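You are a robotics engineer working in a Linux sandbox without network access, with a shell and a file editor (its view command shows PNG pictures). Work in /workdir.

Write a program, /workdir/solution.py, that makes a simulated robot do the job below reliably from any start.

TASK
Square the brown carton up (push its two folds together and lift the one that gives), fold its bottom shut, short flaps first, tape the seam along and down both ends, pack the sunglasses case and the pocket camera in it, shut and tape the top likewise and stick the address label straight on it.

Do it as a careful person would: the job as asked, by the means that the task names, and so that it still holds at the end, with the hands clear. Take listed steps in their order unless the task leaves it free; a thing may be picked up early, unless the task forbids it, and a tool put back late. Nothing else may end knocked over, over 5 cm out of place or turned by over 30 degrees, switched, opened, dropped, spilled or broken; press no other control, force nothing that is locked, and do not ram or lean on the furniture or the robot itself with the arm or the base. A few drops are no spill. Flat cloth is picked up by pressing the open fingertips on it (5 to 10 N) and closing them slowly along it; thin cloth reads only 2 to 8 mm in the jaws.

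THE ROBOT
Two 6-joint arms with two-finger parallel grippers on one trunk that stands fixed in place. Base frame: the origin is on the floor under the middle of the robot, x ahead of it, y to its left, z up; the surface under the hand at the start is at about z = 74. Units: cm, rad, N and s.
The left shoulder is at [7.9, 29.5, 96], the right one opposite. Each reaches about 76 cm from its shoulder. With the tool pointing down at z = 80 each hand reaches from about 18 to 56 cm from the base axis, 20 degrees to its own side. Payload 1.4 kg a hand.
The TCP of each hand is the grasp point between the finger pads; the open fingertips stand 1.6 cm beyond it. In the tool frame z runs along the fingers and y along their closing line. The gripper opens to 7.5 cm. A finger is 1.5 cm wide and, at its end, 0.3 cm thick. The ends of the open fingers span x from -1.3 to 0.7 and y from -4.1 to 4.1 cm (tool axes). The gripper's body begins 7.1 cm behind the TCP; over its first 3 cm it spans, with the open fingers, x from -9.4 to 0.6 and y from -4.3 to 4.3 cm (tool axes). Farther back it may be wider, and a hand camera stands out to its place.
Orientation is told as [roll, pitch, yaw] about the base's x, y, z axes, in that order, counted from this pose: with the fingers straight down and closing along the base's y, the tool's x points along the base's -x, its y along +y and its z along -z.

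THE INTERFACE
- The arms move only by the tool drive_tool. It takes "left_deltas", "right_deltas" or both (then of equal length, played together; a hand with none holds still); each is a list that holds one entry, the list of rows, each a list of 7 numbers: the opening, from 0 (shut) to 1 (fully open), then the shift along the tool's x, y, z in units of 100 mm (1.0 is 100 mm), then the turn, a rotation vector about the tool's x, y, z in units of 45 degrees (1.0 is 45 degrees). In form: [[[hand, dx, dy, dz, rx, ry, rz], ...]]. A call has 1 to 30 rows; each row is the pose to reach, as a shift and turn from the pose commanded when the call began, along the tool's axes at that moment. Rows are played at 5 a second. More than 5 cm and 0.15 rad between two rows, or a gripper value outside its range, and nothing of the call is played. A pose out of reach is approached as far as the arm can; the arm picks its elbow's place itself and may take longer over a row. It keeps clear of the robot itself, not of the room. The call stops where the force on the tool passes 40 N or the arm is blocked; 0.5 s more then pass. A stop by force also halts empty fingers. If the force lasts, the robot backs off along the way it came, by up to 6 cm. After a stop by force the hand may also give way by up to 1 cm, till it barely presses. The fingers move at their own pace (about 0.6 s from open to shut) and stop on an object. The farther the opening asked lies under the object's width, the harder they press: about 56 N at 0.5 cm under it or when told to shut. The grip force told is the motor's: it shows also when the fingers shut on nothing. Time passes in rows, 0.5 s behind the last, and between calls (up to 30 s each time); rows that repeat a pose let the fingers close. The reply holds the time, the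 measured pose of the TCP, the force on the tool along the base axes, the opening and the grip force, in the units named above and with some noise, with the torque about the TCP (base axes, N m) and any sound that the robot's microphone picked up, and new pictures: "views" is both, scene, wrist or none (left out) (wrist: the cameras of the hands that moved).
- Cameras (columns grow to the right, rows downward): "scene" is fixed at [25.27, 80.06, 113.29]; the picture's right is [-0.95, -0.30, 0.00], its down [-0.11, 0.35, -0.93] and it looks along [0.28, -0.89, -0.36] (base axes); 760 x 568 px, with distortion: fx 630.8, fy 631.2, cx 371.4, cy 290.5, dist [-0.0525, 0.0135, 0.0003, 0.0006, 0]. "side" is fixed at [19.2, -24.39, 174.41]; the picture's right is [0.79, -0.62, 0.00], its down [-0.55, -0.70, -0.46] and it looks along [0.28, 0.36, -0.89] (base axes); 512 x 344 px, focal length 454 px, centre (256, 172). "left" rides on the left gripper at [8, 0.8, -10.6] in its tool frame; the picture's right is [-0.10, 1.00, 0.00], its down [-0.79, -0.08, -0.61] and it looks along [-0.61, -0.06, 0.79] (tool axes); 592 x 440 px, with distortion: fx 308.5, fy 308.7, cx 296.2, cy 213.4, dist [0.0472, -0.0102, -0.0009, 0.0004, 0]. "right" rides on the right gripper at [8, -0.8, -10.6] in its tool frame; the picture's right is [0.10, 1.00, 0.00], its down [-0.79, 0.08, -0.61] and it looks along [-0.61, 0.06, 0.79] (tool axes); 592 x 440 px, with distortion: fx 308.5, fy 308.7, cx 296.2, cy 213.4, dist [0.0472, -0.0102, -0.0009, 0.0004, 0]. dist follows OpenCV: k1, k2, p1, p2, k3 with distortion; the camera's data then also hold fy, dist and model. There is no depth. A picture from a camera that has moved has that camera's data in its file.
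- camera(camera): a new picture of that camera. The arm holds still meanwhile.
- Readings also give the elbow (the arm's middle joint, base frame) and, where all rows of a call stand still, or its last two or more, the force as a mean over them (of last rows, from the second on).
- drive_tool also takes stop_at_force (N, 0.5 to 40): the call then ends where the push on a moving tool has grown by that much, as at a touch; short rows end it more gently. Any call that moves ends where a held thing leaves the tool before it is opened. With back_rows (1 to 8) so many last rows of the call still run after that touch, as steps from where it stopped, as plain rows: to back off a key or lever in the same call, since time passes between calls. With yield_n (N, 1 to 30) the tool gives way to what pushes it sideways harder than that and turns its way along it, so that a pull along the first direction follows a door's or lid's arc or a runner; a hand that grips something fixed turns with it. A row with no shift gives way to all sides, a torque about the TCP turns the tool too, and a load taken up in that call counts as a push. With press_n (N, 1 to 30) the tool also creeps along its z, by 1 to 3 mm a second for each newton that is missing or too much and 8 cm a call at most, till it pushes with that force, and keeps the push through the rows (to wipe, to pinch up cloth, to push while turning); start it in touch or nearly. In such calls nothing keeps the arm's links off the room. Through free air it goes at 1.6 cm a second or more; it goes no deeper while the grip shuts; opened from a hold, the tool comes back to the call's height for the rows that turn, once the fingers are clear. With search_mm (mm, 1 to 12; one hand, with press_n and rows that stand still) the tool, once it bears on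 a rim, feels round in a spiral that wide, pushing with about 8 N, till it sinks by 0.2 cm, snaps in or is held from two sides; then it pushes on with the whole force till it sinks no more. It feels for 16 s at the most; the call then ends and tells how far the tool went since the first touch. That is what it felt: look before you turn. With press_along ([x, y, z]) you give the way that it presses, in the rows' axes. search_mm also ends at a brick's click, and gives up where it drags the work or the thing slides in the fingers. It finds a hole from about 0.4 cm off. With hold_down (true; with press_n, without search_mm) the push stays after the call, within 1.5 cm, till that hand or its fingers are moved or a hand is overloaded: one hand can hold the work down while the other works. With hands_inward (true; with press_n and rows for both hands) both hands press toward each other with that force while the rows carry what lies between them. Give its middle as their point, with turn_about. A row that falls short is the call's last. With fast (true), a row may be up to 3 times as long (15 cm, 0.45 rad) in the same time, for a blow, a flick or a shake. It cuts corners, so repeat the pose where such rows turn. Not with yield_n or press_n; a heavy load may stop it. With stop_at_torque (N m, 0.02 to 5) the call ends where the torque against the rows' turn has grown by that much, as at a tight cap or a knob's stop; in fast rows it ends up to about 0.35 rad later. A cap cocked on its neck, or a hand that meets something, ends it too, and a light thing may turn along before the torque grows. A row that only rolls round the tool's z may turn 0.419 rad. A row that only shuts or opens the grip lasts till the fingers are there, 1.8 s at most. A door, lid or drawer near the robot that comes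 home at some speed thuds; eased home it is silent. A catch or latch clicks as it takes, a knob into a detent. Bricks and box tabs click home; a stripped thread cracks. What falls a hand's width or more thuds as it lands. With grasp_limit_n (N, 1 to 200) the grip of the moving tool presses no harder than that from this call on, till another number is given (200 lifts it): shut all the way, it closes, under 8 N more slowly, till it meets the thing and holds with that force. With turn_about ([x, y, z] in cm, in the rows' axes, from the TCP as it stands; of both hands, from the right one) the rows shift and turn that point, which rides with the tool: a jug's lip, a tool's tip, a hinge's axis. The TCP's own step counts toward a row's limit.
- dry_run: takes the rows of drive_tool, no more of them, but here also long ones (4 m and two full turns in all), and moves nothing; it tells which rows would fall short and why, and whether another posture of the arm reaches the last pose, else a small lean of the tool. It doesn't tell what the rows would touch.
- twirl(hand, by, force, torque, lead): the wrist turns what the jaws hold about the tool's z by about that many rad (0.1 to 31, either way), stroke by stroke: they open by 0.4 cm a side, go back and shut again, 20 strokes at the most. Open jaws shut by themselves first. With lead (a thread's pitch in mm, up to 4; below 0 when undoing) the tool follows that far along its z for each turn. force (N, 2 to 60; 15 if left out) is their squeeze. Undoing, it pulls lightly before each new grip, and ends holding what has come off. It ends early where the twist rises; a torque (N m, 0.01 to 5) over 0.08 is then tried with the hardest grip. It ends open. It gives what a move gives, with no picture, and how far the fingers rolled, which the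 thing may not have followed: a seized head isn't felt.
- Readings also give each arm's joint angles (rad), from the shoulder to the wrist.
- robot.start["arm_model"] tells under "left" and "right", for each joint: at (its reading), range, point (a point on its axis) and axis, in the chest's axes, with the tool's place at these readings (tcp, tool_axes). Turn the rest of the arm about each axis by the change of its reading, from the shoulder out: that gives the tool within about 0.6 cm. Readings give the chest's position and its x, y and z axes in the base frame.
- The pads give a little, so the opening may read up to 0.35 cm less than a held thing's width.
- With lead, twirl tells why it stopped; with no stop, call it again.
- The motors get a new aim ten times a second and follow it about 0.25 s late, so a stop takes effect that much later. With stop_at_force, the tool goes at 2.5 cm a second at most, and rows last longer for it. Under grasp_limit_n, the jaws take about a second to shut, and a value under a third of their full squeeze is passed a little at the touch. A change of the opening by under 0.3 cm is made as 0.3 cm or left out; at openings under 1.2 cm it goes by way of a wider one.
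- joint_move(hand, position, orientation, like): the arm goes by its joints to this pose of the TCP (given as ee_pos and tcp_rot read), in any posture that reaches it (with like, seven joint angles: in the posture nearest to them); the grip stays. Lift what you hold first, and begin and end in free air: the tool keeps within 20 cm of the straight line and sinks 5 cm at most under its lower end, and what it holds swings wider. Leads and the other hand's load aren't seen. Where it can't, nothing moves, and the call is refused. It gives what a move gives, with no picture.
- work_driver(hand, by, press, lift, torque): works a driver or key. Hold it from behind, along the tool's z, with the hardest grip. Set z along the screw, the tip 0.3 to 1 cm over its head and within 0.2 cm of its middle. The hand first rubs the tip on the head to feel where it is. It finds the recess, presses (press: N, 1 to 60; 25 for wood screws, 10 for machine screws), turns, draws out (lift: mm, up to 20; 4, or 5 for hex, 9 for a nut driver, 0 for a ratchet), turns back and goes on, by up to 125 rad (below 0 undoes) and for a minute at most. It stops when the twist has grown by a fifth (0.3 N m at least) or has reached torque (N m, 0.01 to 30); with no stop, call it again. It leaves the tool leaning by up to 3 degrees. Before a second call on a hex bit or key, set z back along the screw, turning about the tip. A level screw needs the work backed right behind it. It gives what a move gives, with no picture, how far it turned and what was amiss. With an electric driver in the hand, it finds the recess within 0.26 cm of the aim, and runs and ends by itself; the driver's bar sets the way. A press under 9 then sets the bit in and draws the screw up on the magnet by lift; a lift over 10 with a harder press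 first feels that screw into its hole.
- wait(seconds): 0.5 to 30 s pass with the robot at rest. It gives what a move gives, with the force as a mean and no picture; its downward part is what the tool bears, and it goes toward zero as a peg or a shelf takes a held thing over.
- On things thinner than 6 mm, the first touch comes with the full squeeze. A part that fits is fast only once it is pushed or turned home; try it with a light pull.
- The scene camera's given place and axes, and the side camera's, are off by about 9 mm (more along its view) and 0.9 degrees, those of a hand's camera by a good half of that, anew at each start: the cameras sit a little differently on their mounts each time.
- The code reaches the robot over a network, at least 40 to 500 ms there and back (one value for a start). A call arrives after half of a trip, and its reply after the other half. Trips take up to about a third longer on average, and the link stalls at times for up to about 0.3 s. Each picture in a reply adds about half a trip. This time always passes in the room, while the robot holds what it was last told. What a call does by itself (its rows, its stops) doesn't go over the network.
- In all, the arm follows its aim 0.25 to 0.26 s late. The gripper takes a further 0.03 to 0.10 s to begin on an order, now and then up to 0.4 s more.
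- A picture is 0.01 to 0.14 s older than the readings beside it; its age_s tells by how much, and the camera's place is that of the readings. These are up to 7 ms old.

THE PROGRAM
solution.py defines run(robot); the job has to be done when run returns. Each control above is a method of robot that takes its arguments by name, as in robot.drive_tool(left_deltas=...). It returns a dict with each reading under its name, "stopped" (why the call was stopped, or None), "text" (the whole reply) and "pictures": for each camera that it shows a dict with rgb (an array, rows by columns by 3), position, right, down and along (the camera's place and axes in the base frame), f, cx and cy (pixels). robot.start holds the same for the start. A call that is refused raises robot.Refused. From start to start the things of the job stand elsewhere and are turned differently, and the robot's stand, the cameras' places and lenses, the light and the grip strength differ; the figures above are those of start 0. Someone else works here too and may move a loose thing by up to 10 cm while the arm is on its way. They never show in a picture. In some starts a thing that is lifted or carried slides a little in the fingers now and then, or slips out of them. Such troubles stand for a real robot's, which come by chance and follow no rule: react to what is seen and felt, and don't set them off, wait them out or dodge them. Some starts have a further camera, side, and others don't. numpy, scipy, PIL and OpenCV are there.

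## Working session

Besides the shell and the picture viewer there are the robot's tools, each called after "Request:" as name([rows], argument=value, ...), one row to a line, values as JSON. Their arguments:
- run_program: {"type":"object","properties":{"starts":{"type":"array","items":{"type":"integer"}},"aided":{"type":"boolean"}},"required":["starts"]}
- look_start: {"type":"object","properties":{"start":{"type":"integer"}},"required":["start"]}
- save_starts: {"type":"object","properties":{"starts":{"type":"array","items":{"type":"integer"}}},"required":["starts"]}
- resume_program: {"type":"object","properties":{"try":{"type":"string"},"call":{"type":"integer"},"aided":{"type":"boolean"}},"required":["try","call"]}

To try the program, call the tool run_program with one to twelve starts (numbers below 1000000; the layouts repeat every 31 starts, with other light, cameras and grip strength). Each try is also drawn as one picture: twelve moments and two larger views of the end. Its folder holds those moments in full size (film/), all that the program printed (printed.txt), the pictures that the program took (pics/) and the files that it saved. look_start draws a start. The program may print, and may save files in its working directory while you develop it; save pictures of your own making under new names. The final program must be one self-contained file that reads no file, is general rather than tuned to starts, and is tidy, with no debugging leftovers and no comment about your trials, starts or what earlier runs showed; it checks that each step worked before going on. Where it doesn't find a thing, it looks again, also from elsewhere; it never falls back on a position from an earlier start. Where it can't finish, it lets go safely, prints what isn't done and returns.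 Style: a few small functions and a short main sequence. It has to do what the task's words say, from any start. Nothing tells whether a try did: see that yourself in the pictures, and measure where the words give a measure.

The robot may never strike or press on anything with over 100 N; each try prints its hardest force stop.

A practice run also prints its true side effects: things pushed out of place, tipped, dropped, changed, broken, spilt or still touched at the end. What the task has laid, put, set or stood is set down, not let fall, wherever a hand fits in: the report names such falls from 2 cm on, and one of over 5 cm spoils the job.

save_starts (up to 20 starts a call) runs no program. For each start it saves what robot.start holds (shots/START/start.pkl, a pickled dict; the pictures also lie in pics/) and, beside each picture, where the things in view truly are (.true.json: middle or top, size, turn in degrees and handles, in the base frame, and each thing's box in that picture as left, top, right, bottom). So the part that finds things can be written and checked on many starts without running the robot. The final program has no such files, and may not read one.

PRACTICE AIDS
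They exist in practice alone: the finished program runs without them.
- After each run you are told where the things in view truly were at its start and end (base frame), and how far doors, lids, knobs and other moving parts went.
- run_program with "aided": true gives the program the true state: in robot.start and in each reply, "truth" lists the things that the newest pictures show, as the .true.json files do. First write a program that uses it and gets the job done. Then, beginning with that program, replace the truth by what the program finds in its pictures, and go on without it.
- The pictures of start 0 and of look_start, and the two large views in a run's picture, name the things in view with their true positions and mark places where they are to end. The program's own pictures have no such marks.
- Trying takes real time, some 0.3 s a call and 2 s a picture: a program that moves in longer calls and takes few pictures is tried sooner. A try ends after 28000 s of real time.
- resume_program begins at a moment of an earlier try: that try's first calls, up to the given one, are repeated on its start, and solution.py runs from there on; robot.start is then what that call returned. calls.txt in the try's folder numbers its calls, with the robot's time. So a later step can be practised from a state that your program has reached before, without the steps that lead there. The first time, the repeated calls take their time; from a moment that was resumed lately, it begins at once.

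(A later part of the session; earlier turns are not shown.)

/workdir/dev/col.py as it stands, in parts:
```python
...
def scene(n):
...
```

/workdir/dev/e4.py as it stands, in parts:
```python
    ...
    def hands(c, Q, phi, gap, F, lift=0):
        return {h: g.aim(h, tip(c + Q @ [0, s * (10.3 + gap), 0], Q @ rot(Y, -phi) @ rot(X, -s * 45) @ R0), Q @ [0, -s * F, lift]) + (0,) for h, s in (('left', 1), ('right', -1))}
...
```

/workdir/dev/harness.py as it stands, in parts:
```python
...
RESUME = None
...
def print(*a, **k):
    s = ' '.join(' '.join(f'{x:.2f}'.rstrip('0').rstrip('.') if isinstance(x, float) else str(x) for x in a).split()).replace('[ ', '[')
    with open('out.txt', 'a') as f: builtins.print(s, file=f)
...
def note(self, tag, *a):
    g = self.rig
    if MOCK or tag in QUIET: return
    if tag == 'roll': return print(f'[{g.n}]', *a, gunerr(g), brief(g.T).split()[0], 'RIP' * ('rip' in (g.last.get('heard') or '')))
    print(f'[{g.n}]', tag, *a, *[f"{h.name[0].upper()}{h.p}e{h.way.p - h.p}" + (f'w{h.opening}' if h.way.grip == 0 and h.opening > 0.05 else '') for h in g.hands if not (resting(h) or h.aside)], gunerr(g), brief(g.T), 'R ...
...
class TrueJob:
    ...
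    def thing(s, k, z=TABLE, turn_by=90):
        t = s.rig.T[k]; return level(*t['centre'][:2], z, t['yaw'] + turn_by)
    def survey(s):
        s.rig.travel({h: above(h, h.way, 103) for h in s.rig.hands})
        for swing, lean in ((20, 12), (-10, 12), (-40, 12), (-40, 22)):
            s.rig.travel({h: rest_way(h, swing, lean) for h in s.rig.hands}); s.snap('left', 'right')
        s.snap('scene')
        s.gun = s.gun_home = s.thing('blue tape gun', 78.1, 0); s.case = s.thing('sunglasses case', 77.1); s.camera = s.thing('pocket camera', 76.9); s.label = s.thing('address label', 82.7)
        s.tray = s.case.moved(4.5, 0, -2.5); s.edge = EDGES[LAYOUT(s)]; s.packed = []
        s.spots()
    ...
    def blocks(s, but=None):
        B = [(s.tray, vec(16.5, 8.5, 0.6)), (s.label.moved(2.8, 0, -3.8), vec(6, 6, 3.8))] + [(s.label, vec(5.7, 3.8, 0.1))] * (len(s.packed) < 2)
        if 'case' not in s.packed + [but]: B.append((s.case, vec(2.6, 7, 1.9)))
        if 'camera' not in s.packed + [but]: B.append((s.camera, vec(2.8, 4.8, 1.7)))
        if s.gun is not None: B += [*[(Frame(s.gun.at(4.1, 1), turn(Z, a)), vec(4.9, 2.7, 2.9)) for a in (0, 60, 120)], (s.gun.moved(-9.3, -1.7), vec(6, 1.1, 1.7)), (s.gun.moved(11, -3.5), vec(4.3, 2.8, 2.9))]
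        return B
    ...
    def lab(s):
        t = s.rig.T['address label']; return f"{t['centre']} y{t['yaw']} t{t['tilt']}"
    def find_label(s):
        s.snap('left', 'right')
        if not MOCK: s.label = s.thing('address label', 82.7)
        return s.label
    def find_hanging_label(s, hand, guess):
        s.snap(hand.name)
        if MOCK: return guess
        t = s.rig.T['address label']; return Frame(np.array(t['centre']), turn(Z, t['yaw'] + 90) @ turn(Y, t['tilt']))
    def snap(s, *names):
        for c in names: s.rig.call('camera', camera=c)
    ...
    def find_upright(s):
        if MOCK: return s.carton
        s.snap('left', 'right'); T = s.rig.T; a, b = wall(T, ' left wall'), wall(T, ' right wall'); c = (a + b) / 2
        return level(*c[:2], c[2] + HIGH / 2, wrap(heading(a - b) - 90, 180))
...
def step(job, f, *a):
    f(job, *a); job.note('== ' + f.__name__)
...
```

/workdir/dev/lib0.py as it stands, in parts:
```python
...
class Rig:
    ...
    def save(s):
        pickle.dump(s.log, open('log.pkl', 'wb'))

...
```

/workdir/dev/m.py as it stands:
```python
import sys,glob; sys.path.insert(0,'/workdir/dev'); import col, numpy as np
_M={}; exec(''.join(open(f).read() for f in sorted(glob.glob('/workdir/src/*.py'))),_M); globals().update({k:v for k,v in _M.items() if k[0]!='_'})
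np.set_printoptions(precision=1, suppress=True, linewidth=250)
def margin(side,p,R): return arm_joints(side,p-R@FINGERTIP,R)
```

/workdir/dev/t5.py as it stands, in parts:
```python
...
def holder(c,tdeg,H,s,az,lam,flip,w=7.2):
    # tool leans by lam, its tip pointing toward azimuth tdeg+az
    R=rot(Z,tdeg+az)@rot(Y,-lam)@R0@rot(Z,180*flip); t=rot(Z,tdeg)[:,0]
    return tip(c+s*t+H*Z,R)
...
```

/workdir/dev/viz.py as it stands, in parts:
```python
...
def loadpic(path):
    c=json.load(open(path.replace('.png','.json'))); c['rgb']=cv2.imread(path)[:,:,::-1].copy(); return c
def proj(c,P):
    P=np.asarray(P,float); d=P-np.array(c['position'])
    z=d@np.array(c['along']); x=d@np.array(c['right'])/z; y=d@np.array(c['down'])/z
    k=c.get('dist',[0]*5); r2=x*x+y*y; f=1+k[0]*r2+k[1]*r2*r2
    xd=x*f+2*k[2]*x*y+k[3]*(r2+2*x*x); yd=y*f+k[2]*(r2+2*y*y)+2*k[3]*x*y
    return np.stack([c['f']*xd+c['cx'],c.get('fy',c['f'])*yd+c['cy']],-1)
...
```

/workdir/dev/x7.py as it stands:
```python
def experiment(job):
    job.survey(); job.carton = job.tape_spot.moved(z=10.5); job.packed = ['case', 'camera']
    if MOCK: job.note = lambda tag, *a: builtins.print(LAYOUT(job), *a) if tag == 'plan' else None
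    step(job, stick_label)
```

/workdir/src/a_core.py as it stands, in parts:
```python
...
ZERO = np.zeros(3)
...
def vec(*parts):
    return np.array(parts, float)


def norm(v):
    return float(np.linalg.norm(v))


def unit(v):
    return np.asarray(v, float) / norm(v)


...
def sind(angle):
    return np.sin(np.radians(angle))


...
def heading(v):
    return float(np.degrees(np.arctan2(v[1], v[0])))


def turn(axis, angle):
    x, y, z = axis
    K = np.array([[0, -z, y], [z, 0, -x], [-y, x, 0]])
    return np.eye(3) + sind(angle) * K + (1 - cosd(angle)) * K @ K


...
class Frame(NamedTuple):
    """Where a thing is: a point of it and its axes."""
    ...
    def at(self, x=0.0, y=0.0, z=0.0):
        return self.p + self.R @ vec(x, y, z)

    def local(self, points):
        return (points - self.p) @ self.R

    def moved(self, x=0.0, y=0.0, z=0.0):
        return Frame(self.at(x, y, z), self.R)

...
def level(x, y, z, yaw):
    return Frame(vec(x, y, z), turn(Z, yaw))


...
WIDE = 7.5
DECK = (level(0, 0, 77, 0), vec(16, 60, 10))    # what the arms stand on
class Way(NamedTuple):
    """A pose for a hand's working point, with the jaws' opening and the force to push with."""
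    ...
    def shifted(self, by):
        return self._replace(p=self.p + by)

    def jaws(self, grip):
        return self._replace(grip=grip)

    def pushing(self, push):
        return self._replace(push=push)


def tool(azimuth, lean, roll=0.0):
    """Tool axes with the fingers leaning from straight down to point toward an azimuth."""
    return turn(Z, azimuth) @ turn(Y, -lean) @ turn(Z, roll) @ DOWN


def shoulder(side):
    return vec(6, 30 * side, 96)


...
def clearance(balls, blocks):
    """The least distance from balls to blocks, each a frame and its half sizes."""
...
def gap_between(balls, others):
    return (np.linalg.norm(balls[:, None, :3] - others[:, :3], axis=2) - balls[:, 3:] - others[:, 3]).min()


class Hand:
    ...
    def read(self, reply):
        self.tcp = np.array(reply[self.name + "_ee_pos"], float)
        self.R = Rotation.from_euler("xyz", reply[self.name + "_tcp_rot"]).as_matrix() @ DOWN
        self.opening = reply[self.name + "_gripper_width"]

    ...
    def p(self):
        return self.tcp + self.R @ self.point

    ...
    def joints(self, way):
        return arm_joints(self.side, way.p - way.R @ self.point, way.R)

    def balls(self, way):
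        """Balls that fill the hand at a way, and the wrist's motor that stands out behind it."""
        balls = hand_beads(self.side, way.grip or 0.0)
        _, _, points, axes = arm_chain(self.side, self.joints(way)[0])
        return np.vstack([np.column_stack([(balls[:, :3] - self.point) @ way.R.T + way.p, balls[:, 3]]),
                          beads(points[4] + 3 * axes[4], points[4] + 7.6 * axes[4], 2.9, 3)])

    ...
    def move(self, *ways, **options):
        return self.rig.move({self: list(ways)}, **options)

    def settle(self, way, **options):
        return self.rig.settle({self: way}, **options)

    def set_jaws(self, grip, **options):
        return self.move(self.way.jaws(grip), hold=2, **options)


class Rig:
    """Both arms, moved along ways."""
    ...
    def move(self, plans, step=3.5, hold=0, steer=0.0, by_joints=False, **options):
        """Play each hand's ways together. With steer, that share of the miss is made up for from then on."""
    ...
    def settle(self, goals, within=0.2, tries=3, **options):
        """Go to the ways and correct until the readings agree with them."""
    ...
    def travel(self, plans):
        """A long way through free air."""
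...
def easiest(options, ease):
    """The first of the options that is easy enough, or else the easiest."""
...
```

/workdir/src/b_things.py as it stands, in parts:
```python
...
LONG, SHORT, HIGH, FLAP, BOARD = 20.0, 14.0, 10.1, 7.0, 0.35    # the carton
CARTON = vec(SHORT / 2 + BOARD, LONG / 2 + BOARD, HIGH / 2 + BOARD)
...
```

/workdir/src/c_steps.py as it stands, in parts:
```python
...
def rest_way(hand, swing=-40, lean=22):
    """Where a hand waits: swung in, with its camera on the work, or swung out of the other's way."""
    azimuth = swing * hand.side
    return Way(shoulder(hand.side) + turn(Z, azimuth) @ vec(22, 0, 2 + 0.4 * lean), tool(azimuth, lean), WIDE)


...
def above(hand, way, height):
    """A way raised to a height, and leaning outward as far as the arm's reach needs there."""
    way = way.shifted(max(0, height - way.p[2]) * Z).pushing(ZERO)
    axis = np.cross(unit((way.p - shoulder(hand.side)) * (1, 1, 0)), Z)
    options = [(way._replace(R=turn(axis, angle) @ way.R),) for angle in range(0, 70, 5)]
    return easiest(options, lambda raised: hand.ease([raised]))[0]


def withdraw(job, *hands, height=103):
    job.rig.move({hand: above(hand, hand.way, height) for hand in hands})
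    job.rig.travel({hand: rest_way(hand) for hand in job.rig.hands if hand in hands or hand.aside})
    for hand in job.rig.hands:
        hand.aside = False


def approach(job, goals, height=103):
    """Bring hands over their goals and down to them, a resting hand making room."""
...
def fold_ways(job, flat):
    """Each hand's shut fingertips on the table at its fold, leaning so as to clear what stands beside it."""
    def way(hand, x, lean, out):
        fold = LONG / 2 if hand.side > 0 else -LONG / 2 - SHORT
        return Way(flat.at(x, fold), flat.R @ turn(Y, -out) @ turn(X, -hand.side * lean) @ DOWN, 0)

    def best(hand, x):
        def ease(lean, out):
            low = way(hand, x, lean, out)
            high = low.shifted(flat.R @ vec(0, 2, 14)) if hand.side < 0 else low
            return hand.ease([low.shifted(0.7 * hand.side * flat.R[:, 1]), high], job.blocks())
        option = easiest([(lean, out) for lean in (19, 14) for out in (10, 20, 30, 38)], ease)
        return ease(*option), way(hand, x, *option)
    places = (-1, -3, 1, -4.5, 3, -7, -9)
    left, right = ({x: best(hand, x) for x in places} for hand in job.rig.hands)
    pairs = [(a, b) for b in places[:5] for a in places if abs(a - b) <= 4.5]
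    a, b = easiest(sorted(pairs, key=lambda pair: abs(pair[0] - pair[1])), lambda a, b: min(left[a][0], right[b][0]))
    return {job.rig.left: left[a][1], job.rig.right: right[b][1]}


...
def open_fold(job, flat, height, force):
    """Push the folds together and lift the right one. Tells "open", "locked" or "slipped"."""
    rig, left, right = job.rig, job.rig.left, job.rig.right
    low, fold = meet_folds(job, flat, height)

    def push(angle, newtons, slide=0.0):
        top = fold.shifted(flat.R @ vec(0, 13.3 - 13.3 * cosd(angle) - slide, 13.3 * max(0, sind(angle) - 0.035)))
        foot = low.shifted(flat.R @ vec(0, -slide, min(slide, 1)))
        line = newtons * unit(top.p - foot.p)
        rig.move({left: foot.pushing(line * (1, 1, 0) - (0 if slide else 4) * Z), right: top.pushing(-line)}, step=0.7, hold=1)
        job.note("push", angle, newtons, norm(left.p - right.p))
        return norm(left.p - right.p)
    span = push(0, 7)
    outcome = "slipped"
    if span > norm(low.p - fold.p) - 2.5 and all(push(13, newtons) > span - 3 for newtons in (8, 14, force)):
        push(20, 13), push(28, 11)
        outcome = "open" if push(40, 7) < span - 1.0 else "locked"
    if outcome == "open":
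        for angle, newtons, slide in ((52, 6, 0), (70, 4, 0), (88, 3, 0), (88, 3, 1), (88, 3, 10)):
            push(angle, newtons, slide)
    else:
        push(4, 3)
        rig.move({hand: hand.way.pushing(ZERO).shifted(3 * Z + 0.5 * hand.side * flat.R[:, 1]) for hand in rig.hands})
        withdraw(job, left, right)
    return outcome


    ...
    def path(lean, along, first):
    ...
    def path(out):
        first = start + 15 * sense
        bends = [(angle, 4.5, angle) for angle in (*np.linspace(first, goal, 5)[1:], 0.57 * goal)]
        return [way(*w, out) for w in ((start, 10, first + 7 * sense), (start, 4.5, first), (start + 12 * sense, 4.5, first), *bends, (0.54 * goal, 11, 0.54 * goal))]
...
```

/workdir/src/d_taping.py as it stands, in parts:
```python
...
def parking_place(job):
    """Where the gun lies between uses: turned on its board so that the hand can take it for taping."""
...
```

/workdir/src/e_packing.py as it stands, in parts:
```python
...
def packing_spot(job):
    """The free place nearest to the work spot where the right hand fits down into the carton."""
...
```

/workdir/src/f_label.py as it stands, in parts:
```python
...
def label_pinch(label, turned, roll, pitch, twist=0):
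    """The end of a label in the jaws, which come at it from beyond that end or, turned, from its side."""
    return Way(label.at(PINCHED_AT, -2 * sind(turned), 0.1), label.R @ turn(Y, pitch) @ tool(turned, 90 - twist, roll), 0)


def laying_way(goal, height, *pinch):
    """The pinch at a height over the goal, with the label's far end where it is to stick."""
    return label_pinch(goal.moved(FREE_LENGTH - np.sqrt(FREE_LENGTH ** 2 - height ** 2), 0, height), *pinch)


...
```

```bash
cd /workdir; python3 - <<'E'
import sys,json; sys.path.insert(0,'dev'); from viz import *
exec(open('/workdir/dev/m.py').read())
T={t['name']:t for t in json.load(open('shots/29/pics/000_scene.true.json'))['things']}; print(list(T)); print(T['address label'])
ims=[]
for n,cam,box in ((29,'scene',None),(1,'scene',None),(0,'scene',None),(2,'scene',None),(10,'side',None),(16,'right',None)):
    try:
        c=loadpic(f'shots/{n}/pics/000_{cam}.png'); t=col.scene(n)['T']['address label']
    except Exception as e: print(n,e); continue
    L=level(*t['centre'][:2],82.7,t['yaw']+90); u,v=proj(c,L.at(1,0,-3)); d=norm(L.p-c['position']); h=c['f']*11/d
    M=np.array([[220/h,0,220-220/h*u],[0,220/h,220-220/h*v]]); im=gam(cv2.warpAffine(c['rgb'],M,(440,440),flags=cv2.INTER_CUBIC),0.55)
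    ims.append(im)
c=loadpic('runs/055_start15/pics/516_right.png'); ims.append(gam(cv2.resize(c['rgb'][:260,170:430],(440,440),interpolation=cv2.INTER_CUBIC),0.55))
while len(ims)%4: ims.append(ims[0]*0)
save('tmp/m.jpg',np.vstack([np.hstack(ims[i:i+4]) for i in range(0,len(ims),4)]))
E
```

```text
(no output)
```

View /workdir/tmp/m.jpg

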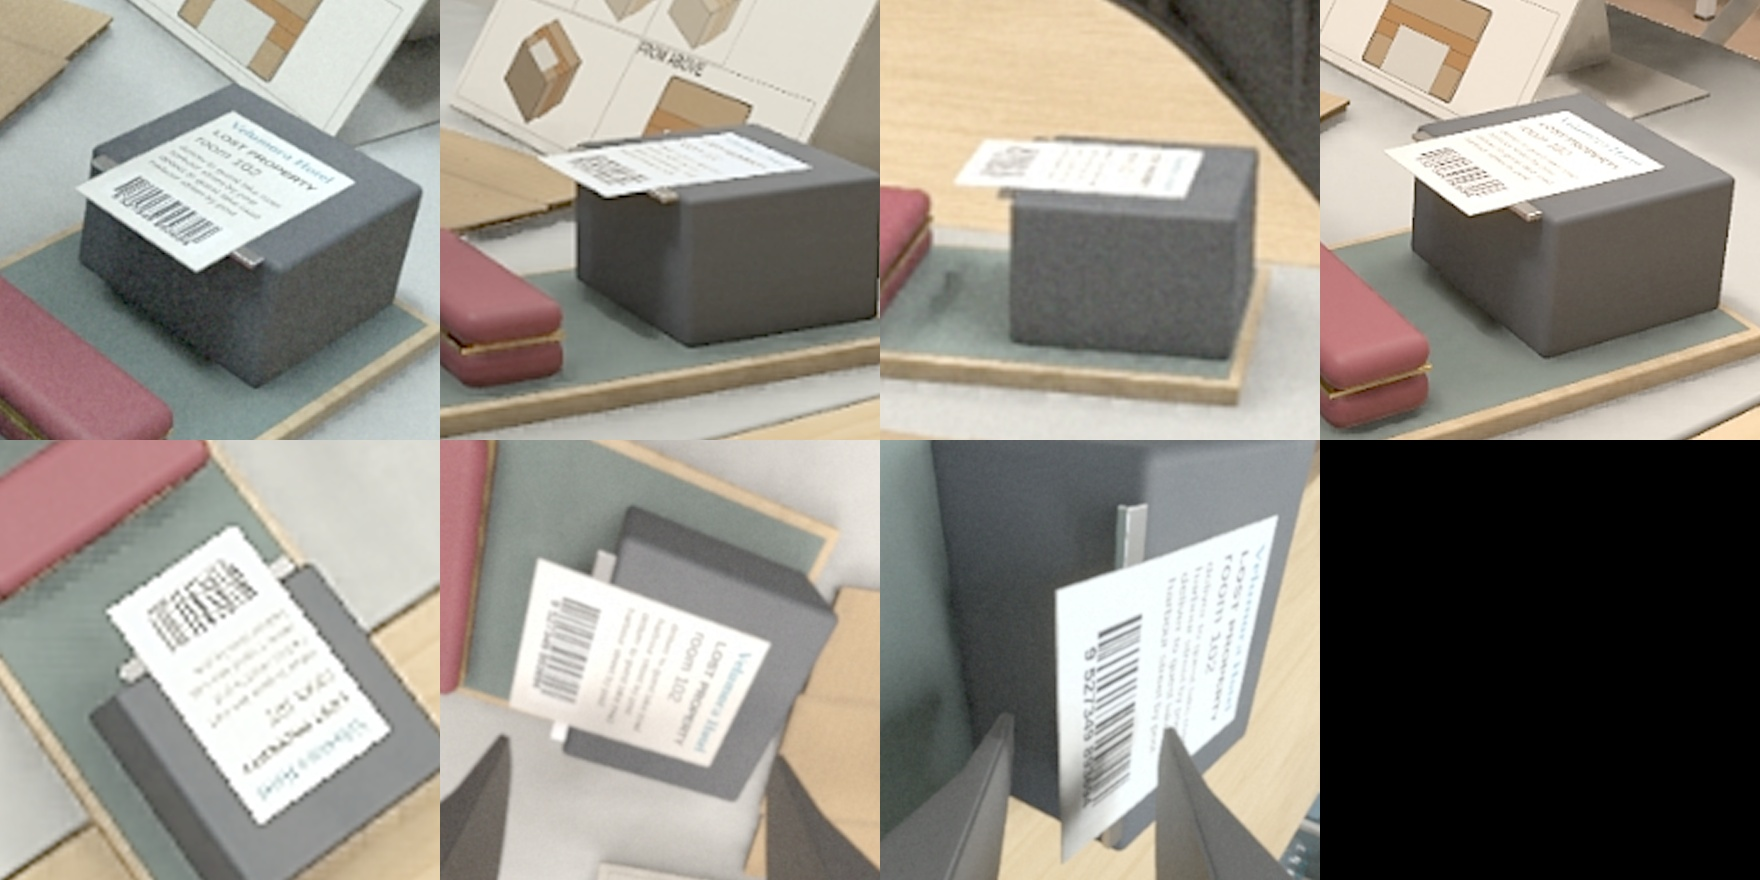

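```bash
cd /workdir; cut -c1-150 runs/055*/out.txt | head -14; cut -c1-150 runs/056*/out.txt | head -16; dev/rp 055 443 451 | cut -c1-130
```

```text
spots [36. 0. 74.] [38.5 0. 74. ]
[442] at [61.2, -35.8, 82.7] y-105.0 t0 [82.6, 82.8] [7.6, 11.4, 0.0] R[57. -35.1 82.7]e[0.1 0.1 0.1] C[43.6,-3.4,79.2]y-137t90 bbf=90 btf=90 fbf=90 f
[446] shut [62.0, -36.3, 83.8] y-110.0 t0 [82.7, 84.9] [7.6, 11.4, 0.0] R[58. -35. 84.2]e[-1. -0.1 -1.4] C[43.6,-3.4,79.2]y-137t90 bbf=90 btf=90 fbf=9
[447] up [61.3, -36.2, 83.8] y-110.0 t0 [82.7, 85.0] [7.6, 11.4, 0.0] R[57.4 -35.1 84.4]e[-0.3 0. -0.1] C[43.6,-3.4,79.2]y-137t90 bbf=90 btf=90 fbf=90
[448] up [60.9, -36.2, 84.3] y-110.0 t13 [82.7, 85.9] [7.6, 11.4, 0.0] R[57. -35.1 85.3]e[0. 0.1 0.5] C[43.6,-3.4,79.2]y-137t90 bbf=90 btf=90 fbf=90 f
[449] up [59.6, -35.9, 85.8] y-111.0 t34 [82.7, 89.0] [7.6, 11.4, 0.0] R[56.2 -34.8 88.4]e[-0.1 -0. 0.4] C[43.6,-3.4,79.2]y-137t90 bbf=90 btf=90 fbf=9
[450] up [56.7, -35.2, 90.6] y-111.0 t49 [86.5, 94.7] [7.6, 11.4, 0.0] R[54.1 -34.3 94.1]e[0.1 0. 0.7] C[43.6,-3.4,79.2]y-137t90 bbf=90 btf=90 fbf=90 
[454] over [39.2, -1.5, 94.1] y-53.0 t49 [90.1, 98.2] [7.6, 11.4, 0.0] R[37.2 -2.7 97.6]e[-0.1 -0. 0.1] C[43.6,-3.4,79.2]y-137t90 bbf=90 btf=90 fbf=90
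spots [36. 0. 74.] [38.5 0. 74. ]
[456] hover [2.2 1.6 6.2] y-47.0 t49 [86.4, 94.6] R[39.7 -0.2 93.9]e[0. -0.1 -0. ] C[43.6,-3.4,79.2]y-137t90 bbf=90 btf=90 fbf=90 ftf=90 lbf=90 ltf=90
[459] lay 7 [2.4 1. 4.2] y-47.0 t48 [84.5, 92.5] R[39.3 -0.8 91.8]e[-0.2 -0. -0.1] C[43.6,-3.4,79.2]y-137t90 bbf=90 btf=90 fbf=90 ftf=90 lbf=90 ltf=90
[460] lay 5.5 [2.4 0.3 3.5] y-47.0 t36 [84.5, 91.0] R[38.3 -1.7 90.3]e[-0. -0. -0.1] C[43.6,-3.4,79.2]y-137t90 bbf=90 btf=90 fbf=90 ftf=90 lbf=90 ltf=
[461] lay 4 [2.4 -0.1 2.8] y-47.0 t26 [84.5, 89.6] R[37.7 -2.3 88.8]e[-0.1 0. -0.1] C[43.6,-3.4,79.2]y-137t90 bbf=90 btf=90 fbf=90 ftf=90 lbf=90 ltf=9
[462] lay 2.5 [2.4 -0.5 2. ] y-47.0 t17 [84.5, 88.1] R[37.4 -2.6 87.3]e[-0.1 0. -0.1] C[43.6,-3.4,79.2]y-137t90 bbf=90 btf=90 fbf=90 ftf=90 lbf=90 ltf
[463] lay 1.2 [2.4 -0.5 1.5] y-47.0 t1 [84.5, 86.9] R[37.2 -2.7 86.1]e[-0.1 -0. -0.2] C[43.6,-3.4,79.2]y-137t90 bbf=90 btf=90 fbf=90 ftf=90 lbf=90 ltf
[464] lay 0.5 [2.5 -0.3 1.3] y-46.0 t0 [84.5, 86.7] R[37.4 -2.6 85.9]e[-0.3 -0.2 -0.7] C[43.8,-3.2,79.2]y-136t90 bbf=90 btf=90 fbf=90 ftf=90 lbf=90 lt
[468] pressed [2.5 -0.3 1.3] y-46.0 t0 [84.5, 86.7] R[37.4 -2.6 85.9]e[-0.3 -0.2 -0.7] C[43.8,-3.2,79.2]y-136t90 bbf=90 btf=90 fbf=90 ftf=90 lbf=90 lt
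[469] opened [2.5 -0.4 1. ] y-46.0 t0 [84.5, 86.2] R[37.4 -2.6 85.9]e[-0.3 -0.2 -0.2] C[43.8,-3.3,79.2]y-136t90 bbf=90 btf=90 fbf=90 ftf=90 lbf=90 ltf
[471] back [2.5 -0.6 0.5] y-46.0 t0 [84.5, 85.1] R[36.4 -3.4 85.5]e[-0.1 -0.1 0.2] C[43.8,-3.3,79.2]y-136t90 bbf=90 btf=90 fbf=90 ftf=90 lbf=90 ltf=90
[472] back [2.6 -0.6 0.2] y-46.0 t0 [84.5, 84.5] R[35.7 -4. 85.5]e[-0.1 -0.2 0.2] C[43.8,-3.3,79.2]y-136t90 bbf=90 btf=90 fbf=90 ftf=90 lbf=90 ltf=90 
[473] back [2.6 -0.6 0.2] y-46.0 t0 [84.5, 84.5] R[34.3 -5.4 85.5]e[-0.1 -0.1 0.2] C[43.8,-3.3,79.2]y-136t90 bbf=90 btf=90 fbf=90 ftf=90 lbf=90 ltf=90
[479] wiped [4.3 0.8 0.2] y-40.0 t0 [84.5, 84.5] L[35.5 -2.8 84.8]e[0.9 -0.6 -0.1] C[46.3,-3.1,79.2]y-130t90 bbf=90 btf=90 fbf=90 ftf=90 lbf=90 ltf=90
[480] wiped [5.3 9.1 0.2] y-41.0 t0 [84.5, 84.5] L[42.4 2.6 84.7]e[1.6 1.1 -0. ] C[52.9,1.7,79.2]y-131t90 bbf=90 btf=90 fbf=90 ftf=90 lbf=90 ltf=90 lw
[483] end [5.3 9.1 0.2] y-41.0 t0 [84.5, 84.5] C[52.9,1.8,79.2]y-131t90 bbf=90 btf=90 fbf=90 ftf=90 lbf=90 ltf=90 lw=90 rbf=90 rtf=90
445 l[ 28.3  35.9 108.4]F[-0.  0.  1.]w7.48 r[ 55.8 -34.7  83.6]F[ 1. -1.  0.]w2.24 [43.6, -3.4, 79.2] -137.0 90 [90, 90, 90, 90] 
446 l[ 28.3  35.9 108.4]F[ 0. -1.  1.]w7.48 r[ 56.7 -34.6  85. ]F[-0.  1.  3.]w0.03 [43.6, -3.4, 79.2] -137.0 90 [90, 90, 90, 90] 
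447 l[ 28.3  35.9 108.4]F[ 0. -0. -1.]w7.48 r[ 56.1 -34.7  85.2]F[ 1. -0. -0.]w0.03 [43.6, -3.4, 79.2] -137.0 90 [90, 90, 90, 90] 
448 l[ 28.3  35.9 108.4]F[ 0. -0. -1.]w7.48 r[ 55.8 -34.8  86.2]F[ 2. -1. -2.]w0.03 [43.6, -3.4, 79.2] -137.0 90 [90, 90, 90, 90] 
449 l[ 28.3  35.9 108.4]F[ 0. -1.  0.]w7.48 r[ 54.9 -34.4  89.3]F[ 2. -1. -1.]w0.03 [43.6, -3.4, 79.2] -137.0 90 [90, 90, 90, 90] 
450 l[ 28.3  35.9 108.4]F[-1. -1. -1.]w7.48 r[ 52.8 -33.9  95. ]F[ 1. -2. -0.]w0.03 [43.6, -3.4, 79.2] -137.0 90 [90, 90, 90, 90] 
```

```bash
cd /workdir; cat > tmp/l1.py <<'E'
exec(open('/workdir/dev/m.py').read())
import pickle
class R0_:
    start={h+k:v for h in('left','right') for k,v in(('_ee_pos',[30,0,100]),('_tcp_rot',[0,0,0]),('_gripper_width',0))}
rig=Rig(R0_())
def bend(R): return np.degrees(np.arccos(abs(R[2,1])))
for n in (0,9,23,25,5,22,24):
    t=col.scene(n)['T']['address label']; L=level(*t['centre'][:2],82.7,t['yaw']+90)
    blocks=[(L.moved(4.5-11.8,0,-8.1),vec(16.5,8.5,0.6)),(L.moved(2.9,0,-3.8),vec(5.4,5.9,3.75)),(L.moved(-2.85,0,-0.15),vec(0.35,4.8,0.1)),DECK]
    out=[]
    for hand in rig.hands[::-1]:
      for a in range(-105,106,15):
        for roll in (-90,90):
            best=None
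            for pitch,tw in itertools.product((-15,0,15,25,35,45),(0,10,20,30,40)):
                w=label_pinch(L,a,roll,pitch,tw).jaws(2.5).shifted(-0.2*L.R[:,0]*abs(sind(a)))
                e=min(hand.joints(w)[1],hand.joints(w.shifted(-3*w.R[:,2]))[1]); c=clearance(hand.balls(w),blocks)
                if c>0.1 and e>5 and bend(w.R)<58 and (best is None or bend(w.R)<best[0]): best=(bend(w.R),pitch,tw)
            if best: out.append(f"{hand.name[0]}{a}{'+' if roll>0 else '-'}:{best[0]:.0f}({best[1]},{best[2]})")
    print(n,L.p[:2],round(L.yaw),*out)
for bx in (38.5,44):
  box=level(bx,1,84.5,-42); out=[]
  for hand in rig.hands[::-1]:
    for a in (-105,-90,-75,-60,60,75,90,105):
      for roll in (-90,90):
        best=None
        for x,yaw,pitch,tw in itertools.product((2.3,-2.3),(90,-90),(15,25,35),(0,10,20,30)):
            g=Frame(box.at(x,0,0.45),box.R@turn(Z,yaw)); ws=[laying_way(g,h+5.8*sind(tw),a,roll,pitch,tw) for h in (1.2,8)]
            if min(hand.joints(w)[1] for w in ws)>6 and clearance(hand.balls(ws[0]),[(box.moved(z=-HIGH/2-0.8),CARTON),DECK])>0.8 and (best is None or tw<best[0]): best=(tw,pitch,yaw)
        if best: out.append(f"{hand.name[0]}{a}{'+' if roll>0 else '-'}:{best}".replace(' ',''))
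  print(bx,*out)
E
python3 tmp/l1.py
```

```text
0 [ 52.5 -15.5] -174 r-105-:21(15,20) r-90-:45(35,30) r-75-:58(35,40) r105+:44(35,40) l75+:53(45,20) l90+:10(0,10) l105+:0(0,0)
9 [ 46.4 -25.2] 172 r-105-:10(0,10) r-90-:25(15,20) r-75-:43(25,30) r-60-:56(35,30) r90+:57(45,40) r105+:40(25,40) l90+:48(45,20) l105+:16(15,10)
23 [ 45.1 -19.8] -166 r-105-:21(15,20) r-90-:42(15,40) r-75-:58(35,40) r75+:58(35,40) r90+:42(15,40) r105+:30(15,30) l60+:48(35,20) l75+:0(0,0) l90+:0(0,0) l105+:0(0,0)
25 [ 40.6 -28.5] -179 r-105-:20(0,20) r-90-:38(25,30) r-75-:51(35,30) r-60+:56(35,30) r75+:51(25,40) r90+:38(25,30) r105+:30(15,30) l75+:48(45,10) l90+:0(0,0) l105+:0(0,0)
5 [ 37.6 -21.4] -164 r-105-:30(15,30) r-90-:38(25,30) r-75-:51(35,30) r-60+:56(35,30) r60-:56(35,30) r60+:56(25,40) r75+:51(35,30) r90+:38(25,30) r105+:20(0,20) l45+:52(45,10) l60+:0(0,0) l75+:0(0,0) l90+:0(0,0) l105+:10(0,10)
22 [ 31.  -27.6] -156 r-105-:38(15,40) r-90-:42(15,40) r-75-:51(25,40) r30-:53(25,30) r45-:51(25,30) r45+:51(25,30) r60-:39(25,20) r60+:47(25,30) r75+:35(25,20) r90+:20(0,20) r105+:10(0,10) l30-:0(0,0) l45-:0(0,0) l45+:0(0,0) l60-:15(15,0) l60+:0(0,0) l75+:0(0,0) l90+:10(0,10) l105+:10(0,10)
24 [ 38.9 -27.5] -154 r-105-:38(15,40) r-90-:57(45,40) r45-:51(25,30) r60-:48(35,20) r60+:47(25,30) r75+:35(25,20) r90+:20(0,20) r105+:10(0,10) l45-:0(0,0) l60-:15(15,0) l60+:0(0,0) l75+:0(0,0) l90+:0(0,0) l105+:0(0,0)
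38.5 r-105-:(30,25,-90) r-75+:(30,15,90) r-60+:(10,15,90) r60-:(10,15,90) r90+:(30,25,-90) r105+:(20,15,-90) l-105-:(20,15,90) l-105+:(20,15,90) l-90-:(20,15,90) l-90+:(20,15,90) l-75-:(10,15,90) l-75+:(20,15,90) l-60-:(0,35,90) l60+:(0,35,-90) l75-:(20,15,-90) l75+:(10,15,-90) l90-:(20,15,-90) l90+:(20,15,-90) l105-:(20,15,-90) l105+:(20,15,-90)
44 r-105-:(30,35,-90) r-75+:(10,15,90) r-60-:(0,35,90) r-60+:(0,25,90) r60-:(30,15,90) r90+:(30,35,-90) r105+:(20,15,-90) l-105-:(20,15,90) l-105+:(20,15,90) l-90-:(10,15,90) l-90+:(20,15,90) l-75-:(10,15,90) l-75+:(10,15,90) l-60-:(0,35,90) l60+:(0,35,-90) l75-:(10,15,-90) l75+:(0,35,-90) l90-:(20,15,-90) l90+:(10,15,-90) l105-:(20,15,-90) l105+:(20,15,-90)<string>:955: RuntimeWarning: invalid value encountered in sqrt
```

```bash
cd /workdir; cat > src/f_label.py <<'E'


# ---------------------------------------------------------------- the label

LABEL_LENGTH, LABEL_WIDTH, OFF_SEAM = 11.4, 7.6, 2.3
PINCHED_AT, BENDS_AT, SAG = -4.4, -1.9, 14    # along the label; degrees that it hangs beyond the jaws' slope


class Pinch(NamedTuple):
    """How the jaws hold the label's end: turned from end-on toward a side, and sloping along it and across it."""
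    turned: float
    roll: float
    pitch: float
    twist: float

    def way(self, label):
        R = label.R @ turn(Y, self.pitch) @ tool(self.turned, 90 - self.twist, self.roll)
        return Way(label.at(PINCHED_AT, -2 * sind(self.turned), 0.1), R, 0)

    def hanging(self, way):
        """The label as it hangs from the jaws."""
        R = way.R @ tool(self.turned, 90, self.roll).T
        return Frame(way.p + R @ vec(BENDS_AT - PINCHED_AT, 2 * sind(self.turned), 0), R @ turn(Y, SAG)).moved(-BENDS_AT)

    def resting_on(self, label):
        """The shut jaws, as high as their slope lifts the end of a label that lies flat."""
        way = self.way(label)
        held = self.hanging(way)
        return way.shifted((label.p[2] - min(held.at(BENDS_AT, y)[2] for y in (-LABEL_WIDTH / 2, LABEL_WIDTH / 2))) * Z)


def label_plan(job, label, box):
    """The hand and pinch that bend the label least and reach both feeder and carton, the goal, and the pinch there."""
    @functools.cache
    def laying(hand, turned, roll):
        def ease(goal, pinch):
            way = pinch.resting_on(goal)
            return min(hand.joints(way.shifted(8 * Z))[1] / 8, hand.ease([way], [(box.moved(z=-HIGH / 2 - 0.3), CARTON), DECK]) / 0.7)
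        goals = [Frame(box.at(x, 0, 0.45), box.R @ turn(Z, yaw)) for yaw in (90, -90) for x in (OFF_SEAM, -OFF_SEAM)]
        options = [(goal, Pinch(turned, roll, pitch, twist)) for twist in (0, 10, 20, 30) for pitch in (25, 35, 15) for goal in goals]
        option = easiest(options, ease)
        return ease(*option), *option

    def ease(hand, pinch):
        way = pinch.way(label).jaws(2.5)
        reach = min(hand.joints(w)[1] for w in (way, way.shifted(-3 * way.R[:, 2]), way.shifted(3 * Z))) / 6
        return min(reach, clearance(hand.balls(way), job.blocks() + [DECK]) / 0.1, laying(hand, *pinch[:2])[0]) if reach > 0 else reach - 10

    def awkwardness(option):
        hand, pinch = option
        return np.degrees(np.arccos(abs(pinch.way(label).R[2, 1]))) + abs(pinch.turned) / 2 + 10 * (hand.side > 0)
    pinches = itertools.product(range(-105, 106, 15), (-90, 90), (0, 15, 25, 35), (0, 10, 20, 30))
    hand, pinch = easiest(sorted(itertools.product(job.rig.hands, itertools.starmap(Pinch, pinches)), key=awkwardness), ease)
    job.note("plan", hand.name, *pinch, round(ease(hand, pinch), 1), *laying(hand, *pinch[:2])[2][2:], round(box.local(laying(hand, *pinch[:2])[1].p)[0]), round(laying(hand, *pinch[:2])[1].yaw))
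    return hand, pinch, *laying(hand, *pinch[:2])[1:]


def take_label(job, hand, pinch, label):
    way = pinch.way(label).jaws(2.5)
    before = way.shifted(-3 * way.R[:, 2])
    approach(job, {hand: before}, 96)
    hand.settle(before)
    job.snap(hand.name)
    hand.move(way, step=1, hold=1, steer=0.5)
    job.note("at label", job.lab())
    shut = pinch.resting_on(label)
    hand.move(shut.jaws(0), step=0.5, hold=4, grasp_limit_n=20)
    job.note("pinched", job.lab())
    hand.move(shut.shifted(3 * Z), above(hand, shut, 99), step=1.5)
    job.note("lifted", job.lab())


def viewing_way(hand, thing, clear_of):
    """A pose whose camera looks at a flat thing as squarely as the arm allows."""
    def way(azimuth, slant, distance):
        R = tool(azimuth, slant - 17)
        return Way(thing.p - distance * tool(azimuth, slant)[:, 2] + R @ vec(-8, 0, 12.2), R, WIDE)

    def ease(*option):
        return min(hand.ease([way(*option)]), gap_between(hand.balls(way(*option)), clear_of) / 5, way(*option).p[2] - 96)
    options = itertools.product(range(0, 360, 20), (30, 42, 54), (36, 30))
    return way(*easiest(sorted(options, key=lambda option: tool(*option[:2])[:, 2] @ thing.R[:, 2]), ease))


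def lay_label(job, hand, pinch, goal):
    """Line the hanging label up by the other hand's camera, set its far corner down, and lower the rest."""
    def low_corner(label):
        downhill = -np.copysign(1, label.R[2, 1]) * label.R[:, 1]
        return label.at(LABEL_LENGTH / 2) + LABEL_WIDTH / 2 * downhill, downhill
    hover = pinch.way(goal)
    hover = hover.shifted((goal.p[2] + 3 - low_corner(pinch.hanging(hover))[0][2]) * Z)
    job.rig.travel({hand: above(hand, hover, 99)})
    hand.settle(hover)
    job.rig.travel({hand.other: viewing_way(hand.other, pinch.hanging(hover), hand.balls(hover))})
    label = job.find_hanging_label(hand.other, pinch.hanging(hover))
    corner, downhill = low_corner(label)
    straighten = turn(Z, heading(goal.R[:, 1]) - heading(label.R[:, 1]))
    arm, downhill = straighten @ (hover.p - corner), straighten @ downhill
    pivot = goal.at(LABEL_LENGTH / 2) + LABEL_WIDTH / 2 * unit(downhill * (1, 1, 0))
    axis = straighten @ label.R[:, 1]
    slope = np.degrees(np.arctan2(arm @ np.cross(goal.R[:, 0], axis), -arm @ goal.R[:, 0]))
    ways = [Way(pivot + turn(axis, angle - slope) @ arm, straighten @ hover.R) for angle in np.linspace(slope, 7, 5)]
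    job.note("hanging", job.lab(), heading(straighten[:, 0]), slope)
    hand.settle(ways[0].shifted(2 * Z))
    for way in ways:
        hand.move(way, step=1, hold=1, steer=0.5)
        job.note("lay", job.lab())


def dab(hand, way):
    hand.move(way.shifted(2 * Z), hold=1, steer=0.8)
    hand.move(way.pushing(-7 * Z), step=1, hold=3)


def press_label(job, holder, goal):
    """Pin the label's far end, take the jaws off it, and press it on all over."""
    hand, point = holder.other, goal.at(3.8) + 2 * holder.way.R[:, 2] @ goal.R[:, 1] * goal.R[:, 1]
    leaving = holder.way.shifted(-3 * unit(holder.way.R[:, 2] * (1, 1, 0))).jaws(1.2)

    def ease(way):
        return min(gap_between(hand.balls(way), holder.balls(holder.way)) / 3, hand.ease([way, way.shifted(4 * Z)], [DECK]))
    outward = heading(point - shoulder(hand.side))
    way, = easiest([(Way(point, tool(outward + aside, lean), 0),) for lean in (20, 35, 50) for aside in (0, 30, -30, 60, -60)], ease)
    job.rig.travel({hand: above(hand, way.shifted(-8 * way.R[:, 2]), 96)})
    dab(hand, way)
    job.note("pressed", job.lab())
    holder.set_jaws(1.2)
    holder.move(leaving, step=0.7, hold=1)
    job.note("let go", job.lab())
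    holder.move(above(holder, leaving.shifted(-3 * leaving.R[:, 2]), 97))
    job.rig.travel({holder: rest_way(holder, 15)})
    holder.aside = True
    for along, across in itertools.product((3.8, 0, -3.8), (-2.2, 2.2)):
        hand.move(hand.way.pushing(ZERO).shifted(2 * Z))
        dab(hand, way._replace(p=goal.at(along, across)))
    job.note("dabbed", job.lab())
    hand.move(hand.way.pushing(ZERO).shifted(2 * Z))
    withdraw(job, hand)


def stick_label(job):
    label, box = job.find_label(), job.find_upright()
    hand, taking, goal, laying = label_plan(job, label, box)
    take_label(job, hand, taking, label)
    lay_label(job, hand, laying, goal)
    press_label(job, hand, goal)
E
python3 - <<'E'
p='/workdir/dev/harness.py'; s=open(p).read()
s=s.replace("(s.label.moved(2.8, 0, -3.8), vec(6, 6, 3.8))]","(s.label.moved(2.9, 0, -3.8), vec(5.4, 5.9, 3.75)), (s.label.moved(-2.85, 0, -0.15), vec(0.35, 4.8, 0.1))]")
s=s.replace("""        if MOCK: return guess
        t = s.rig.T['address label']; return Frame(np.array(t['centre']), turn(Z, t['yaw'] + 90) @ turn(Y, t['tilt']))""","        return guess")
s=s.replace("""return f"{t['centre']} y{t['yaw']} t{t['tilt']}\"""","""return f"{t['centre']} y{t['yaw']} t{t['tilt']} {t.get('foot_top_z')}\"""")
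open(p,'w').write(s)
E
dev/mk x7.py; time dev/mock | sort -n | tr '\n' ';'
```

```text
0 left 105 90 0 0 1.0 25 20 2 -132;calls 48 seconds 80.2;lay_label arms 6 1:-4.7@1033 4:-4.2@1043 12:-2.8@1033 19:-1.4@1043 28:-1.3@1043;lay_label l.reach 1 12:2.7@1032;lay_label r.reach 1 9:-14.6@1045;press_label arms 7 4:-6.0@1069 29:-5.5@1070 12:-5.2@1063 28:-5.0@1070 1:-4.8@1069;press_label r.deck 1 12:-1.6@1074;press_label r.reach 1 9:-21.0@1067;take_label l.deck 1 29:0.3@1000;take_label r.reach 3 26:-8.3@1000 16:-3.0@1000 18:2.3@1000;1 left -15 -90 0 0 1.3 35 20 -2 48;2 right 0 90 0 20 1.1 25 0 2 48;3 right 0 90 15 0 1.3 25 0 2 48;4 left 0 -90 0 0 1.1 35 10 -2 48;5 left 60 90 0 0 1.4 25 0 -2 -132;6 right 0 -90 15 10 1.4 25 0 2 48;7 right 0 -90 15 0 1.3 25 0 2 48;8 right 0 90 0 10 1.4 25 0 2 48;9 right -105 -90 0 10 1.3 25 30 -2 -132;10 right 45 90 0 0 1.1 25 0 -2 48;11 right 30 90 0 10 1.3 25 0 -2 48;12 left 0 -90 0 0 1.1 35 30 -2 48;13 right 0 -90 0 10 1.4 25 0 2 48;14 right 0 90 0 10 1.4 25 0 2 48;15 right 0 -90 15 0 1.0 25 0 2 48;16 right -15 -90 0 10 1.4 25 0 2 48;17 right 0 -90 0 10 1.4 25 0 2 48;18 right -30 -90 0 10 1.4 25 0 2 48;19 left -15 -90 0 0 1.2 35 0 -2 48;20 right 0 -90 0 20 1.4 25 0 2 48;21 right -15 90 0 0 1.4 25 0 -2 48;22 left 45 90 0 0 1.1 25 0 2 -132;23 left 75 90 0 0 1.4 25 10 2 -132;24 left 60 90 0 0 1.4 25 0 -2 -132;25 left 90 90 0 0 1.2 25 20 2 -132;26 right 0 90 0 10 1.4 25 0 2 48;27 right 0 90 15 0 1.4 25 0 2 48;28 left -15 -90 0 0 1.0 35 0 2 48;29 left -30 -90 0 0 1.4 25 0 2 48;30 right 0 -90 0 10 1.4 25 0 2 48;
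real	0m13.423s
user	0m23.704s
sys	0m0.469s
```

```bash
cd /workdir; python3 - <<'E'
p='/workdir/src/f_label.py'; s=open(p).read()
s=s.replace("box.R @ turn(Z, yaw)) for yaw in (90, -90) for x in","box.R @ turn(Z, -90 * hand.side)) for x in")
s=s.replace("(0, 15, 25, 35), (0, 10, 20, 30))","(15, 25, 35), (0, 10, 20, 30))").replace("+ 10 * (hand.side > 0)","+ 20 * (hand.side > 0)")
open(p,'w').write(s)
p='/workdir/src/c_steps.py'; s=open(p).read()
s=s.replace("for angle in range(0, 70, 5)]","for angle in sorted(range(-40, 70, 5), key=abs)]").replace("and leaning outward as far as the arm's reach needs there","and leaning out or in as far as the arm's reach needs there")
open(p,'w').write(s)
E
dev/mk x7.py; time dev/mock | sort -n | tr '\n' ';'; grep -n "" solution.py | sed -n '1000p;1032,1033p;1043p;1063p;1069,1070p' | cut -c1-120
```

```text
0 left 90 90 15 10 1.4 25 20 2 -132;calls 48 seconds 80.6;1 right -15 90 15 0 1.4 25 0 -2 48;2 right -15 90 15 0 1.2 25 0 -2 48;3 right 0 90 15 0 1.3 25 0 2 48;12 right 0 90 15 0 1.4 25 0 2 48;13 right 0 -90 15 0 1.4 25 0 2 48;14 right 0 -90 15 0 1.4 25 0 2 48;15 right 0 -90 15 0 1.0 25 0 2 48;16 right -15 -90 15 0 1.4 25 0 2 48;17 right 0 -90 15 0 1.4 25 0 2 48;18 right -30 -90 15 0 1.4 25 0 2 48;19 right 15 90 15 0 1.4 25 0 2 48;24 left 60 90 15 0 1.4 25 0 -2 -132;25 left 90 90 15 0 1.4 25 20 2 -132;26 right 0 90 15 0 1.4 25 0 2 48;27 right 0 90 15 0 1.4 25 0 2 48;1000:    approach(job, {hand: before}, 96)
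1032:    hand.settle(hover)
1033:    job.rig.travel({hand.other: viewing_way(hand.other, pinch.hanging(hover), hand.balls(hover))})
1043:    hand.settle(ways[0].shifted(2 * Z))
1063:    job.rig.travel({hand: above(hand, way.shifted(-8 * way.R[:, 2]), 96)})
1069:    holder.move(above(holder, leaving.shifted(-3 * leaving.R[:, 2]), 97))
1070:    job.rig.travel({holder: rest_way(holder, 15)})
real	0m12.370s
user	0m22.019s
sys	0m0.525s
```

```bash
cd /workdir; sed -i 's/builtins.print(LAYOUT(job), \*a)/builtins.print(LAYOUT(job), *a, flush=True)/' dev/x7.py; dev/mk x7.py; dev/mock | sort -n | awk '$2!="right" || $3!="0"' | tr '\n' ';'
```

```text
0 left 90 90 15 10 1.4 25 20 2 -132;calls 48 seconds 80.6;1 right -15 90 15 0 1.4 25 0 -2 48;2 right -15 90 15 0 1.2 25 0 -2 48;5 left 60 90 15 0 1.4 25 0 -2 -132;9 left 105 90 15 10 1.0 25 20 2 -132;10 right 30 90 15 0 1.4 25 0 2 48;11 right 30 90 15 0 1.4 25 0 -2 48;16 right -15 -90 15 0 1.4 25 0 2 48;18 right -30 -90 15 0 1.4 25 0 2 48;19 right 15 90 15 0 1.4 25 0 2 48;20 right -15 90 15 0 1.4 25 0 -2 48;22 left 45 90 15 0 1.1 25 0 2 -132;23 left 75 90 15 0 1.4 25 10 2 -132;24 left 60 90 15 0 1.4 25 0 -2 -132;25 left 90 90 15 0 1.4 25 20 2 -132;28 right -15 90 15 0 1.4 25 0 -2 48;
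```

```bash
cd /workdir; cat > dev/x9.py <<'E'
def experiment(job):
    steps = [(square_up,), (stand_up, lambda: job.spot, lambda: FLAP), (fold_short_flaps,), (drag_to, lambda: job.tape_spot), (fold_long_flaps,), (shift_gun, lambda: parking_place(job)), (tape_seam,),
             (turn_back,), (lay_on_side,), (stand_up, lambda: job.spot, lambda: 0.5), (drag_to, lambda: packing_spot(job)), (pack_both,), (drag_to, lambda: job.spot, lambda: 3), (fold_short_flaps,),
             (drag_to, lambda: job.tape_spot), (fold_long_flaps,), (tape_seam,), (shift_gun, lambda: job.gun_home), (stick_label,)]
    if not RESUME: job.survey(); job.done = 0
    while job.done < len(steps):
        f, *a = steps[job.done]; job.done += 1
        step(job, f, *[x() for x in a])
    job.snap('left', 'right')
E
dev/mk x9.py; time dev/mock
```

```text
calls 469 seconds 777.8
push r.reach 9 18:-13.8@456 0:-11.3@456 21:-10.7@456 8:-10.5@456 23:-7.2@456
grip_gun l.things 31 4:-0.2@726 14:-0.2@726 21:-0.2@726 0:-0.1@726 1:-0.1@726
tape_seam arms 30 0:0.4@851 3:0.4@851 14:0.4@851 17:0.4@851 19:0.4@851
pack r.reach 1 0:-0.6@905
pack r.things 2 0:-0.7@905 23:-0.1@905
hold_flaps r.deck 11 1:0.4@820 2:0.4@820 6:0.4@820 9:0.4@820 15:0.4@820
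stand_up r.deck 8 26:-0.5@535 3:-0.3@535 5:-0.3@535 19:-0.3@535 28:-0.3@535
meet_folds l.things 5 14:-1.1@438 30:-0.2@438 7:-0.1@438 8:-0.1@438 25:-0.1@438
fold_long_flaps r.reach 1 8:-0.1@645
push_flaps r.reach 1 8:0.8@587
hold_beside_seam r.reach 1 8:0.1@829
tape_seam r.reach 1 8:0.1@854
meet_folds r.things 6 14:-0.9@438 16:-0.8@438 17:-0.8@438 10:-0.2@438 28:-0.2@438
meet_folds r.deck 1 22:-0.7@438
push r.deck 1 22:0.2@456
real	1m46.090s
user	3m23.214s
sys	0m0.986s
```

```bash
cd /workdir; python3 - <<'E'
p='/workdir/src/c_steps.py'; s=open(p).read()
s=s.replace("((52, 6, 0), (70, 4, 0), (88, 3, 0), (88, 3, 1), (88, 3, 10))","((52, 6, 0), (66, 4, 0), (72, 4, 1), (80, 3, 5), (88, 3, 10))")
s=s.replace("high = low.shifted(flat.R @ vec(0, 2, 14)) if","high = low.shifted(flat.R @ vec(0, 7, 13)) if")
s=s.replace("""    places = (-1, -3, 1, -4.5, 3, -7, -9)
""","""    places = (-1, -3, 1, -4.5, 3, -7, -9)
""")
open(p,'w').write(s)
E
cat > dev/x1.py <<'E'
def experiment(job):
    job.survey(); step(job, square_up)
E
dev/mk x1.py; dev/mock; dev/mk x9.py
```

```text
calls 35 seconds 57.0
meet_folds l.things 5 14:-1.1@438 30:-0.2@438 7:-0.1@438 8:-0.1@438 25:-0.1@438
meet_folds r.things 6 14:-0.9@438 18:-0.9@438 16:-0.8@438 17:-0.8@438 28:-0.2@438
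push r.reach 1 18:1.5@456
meet_folds r.deck 1 22:-0.7@438
push r.deck 1 22:0.2@456
```

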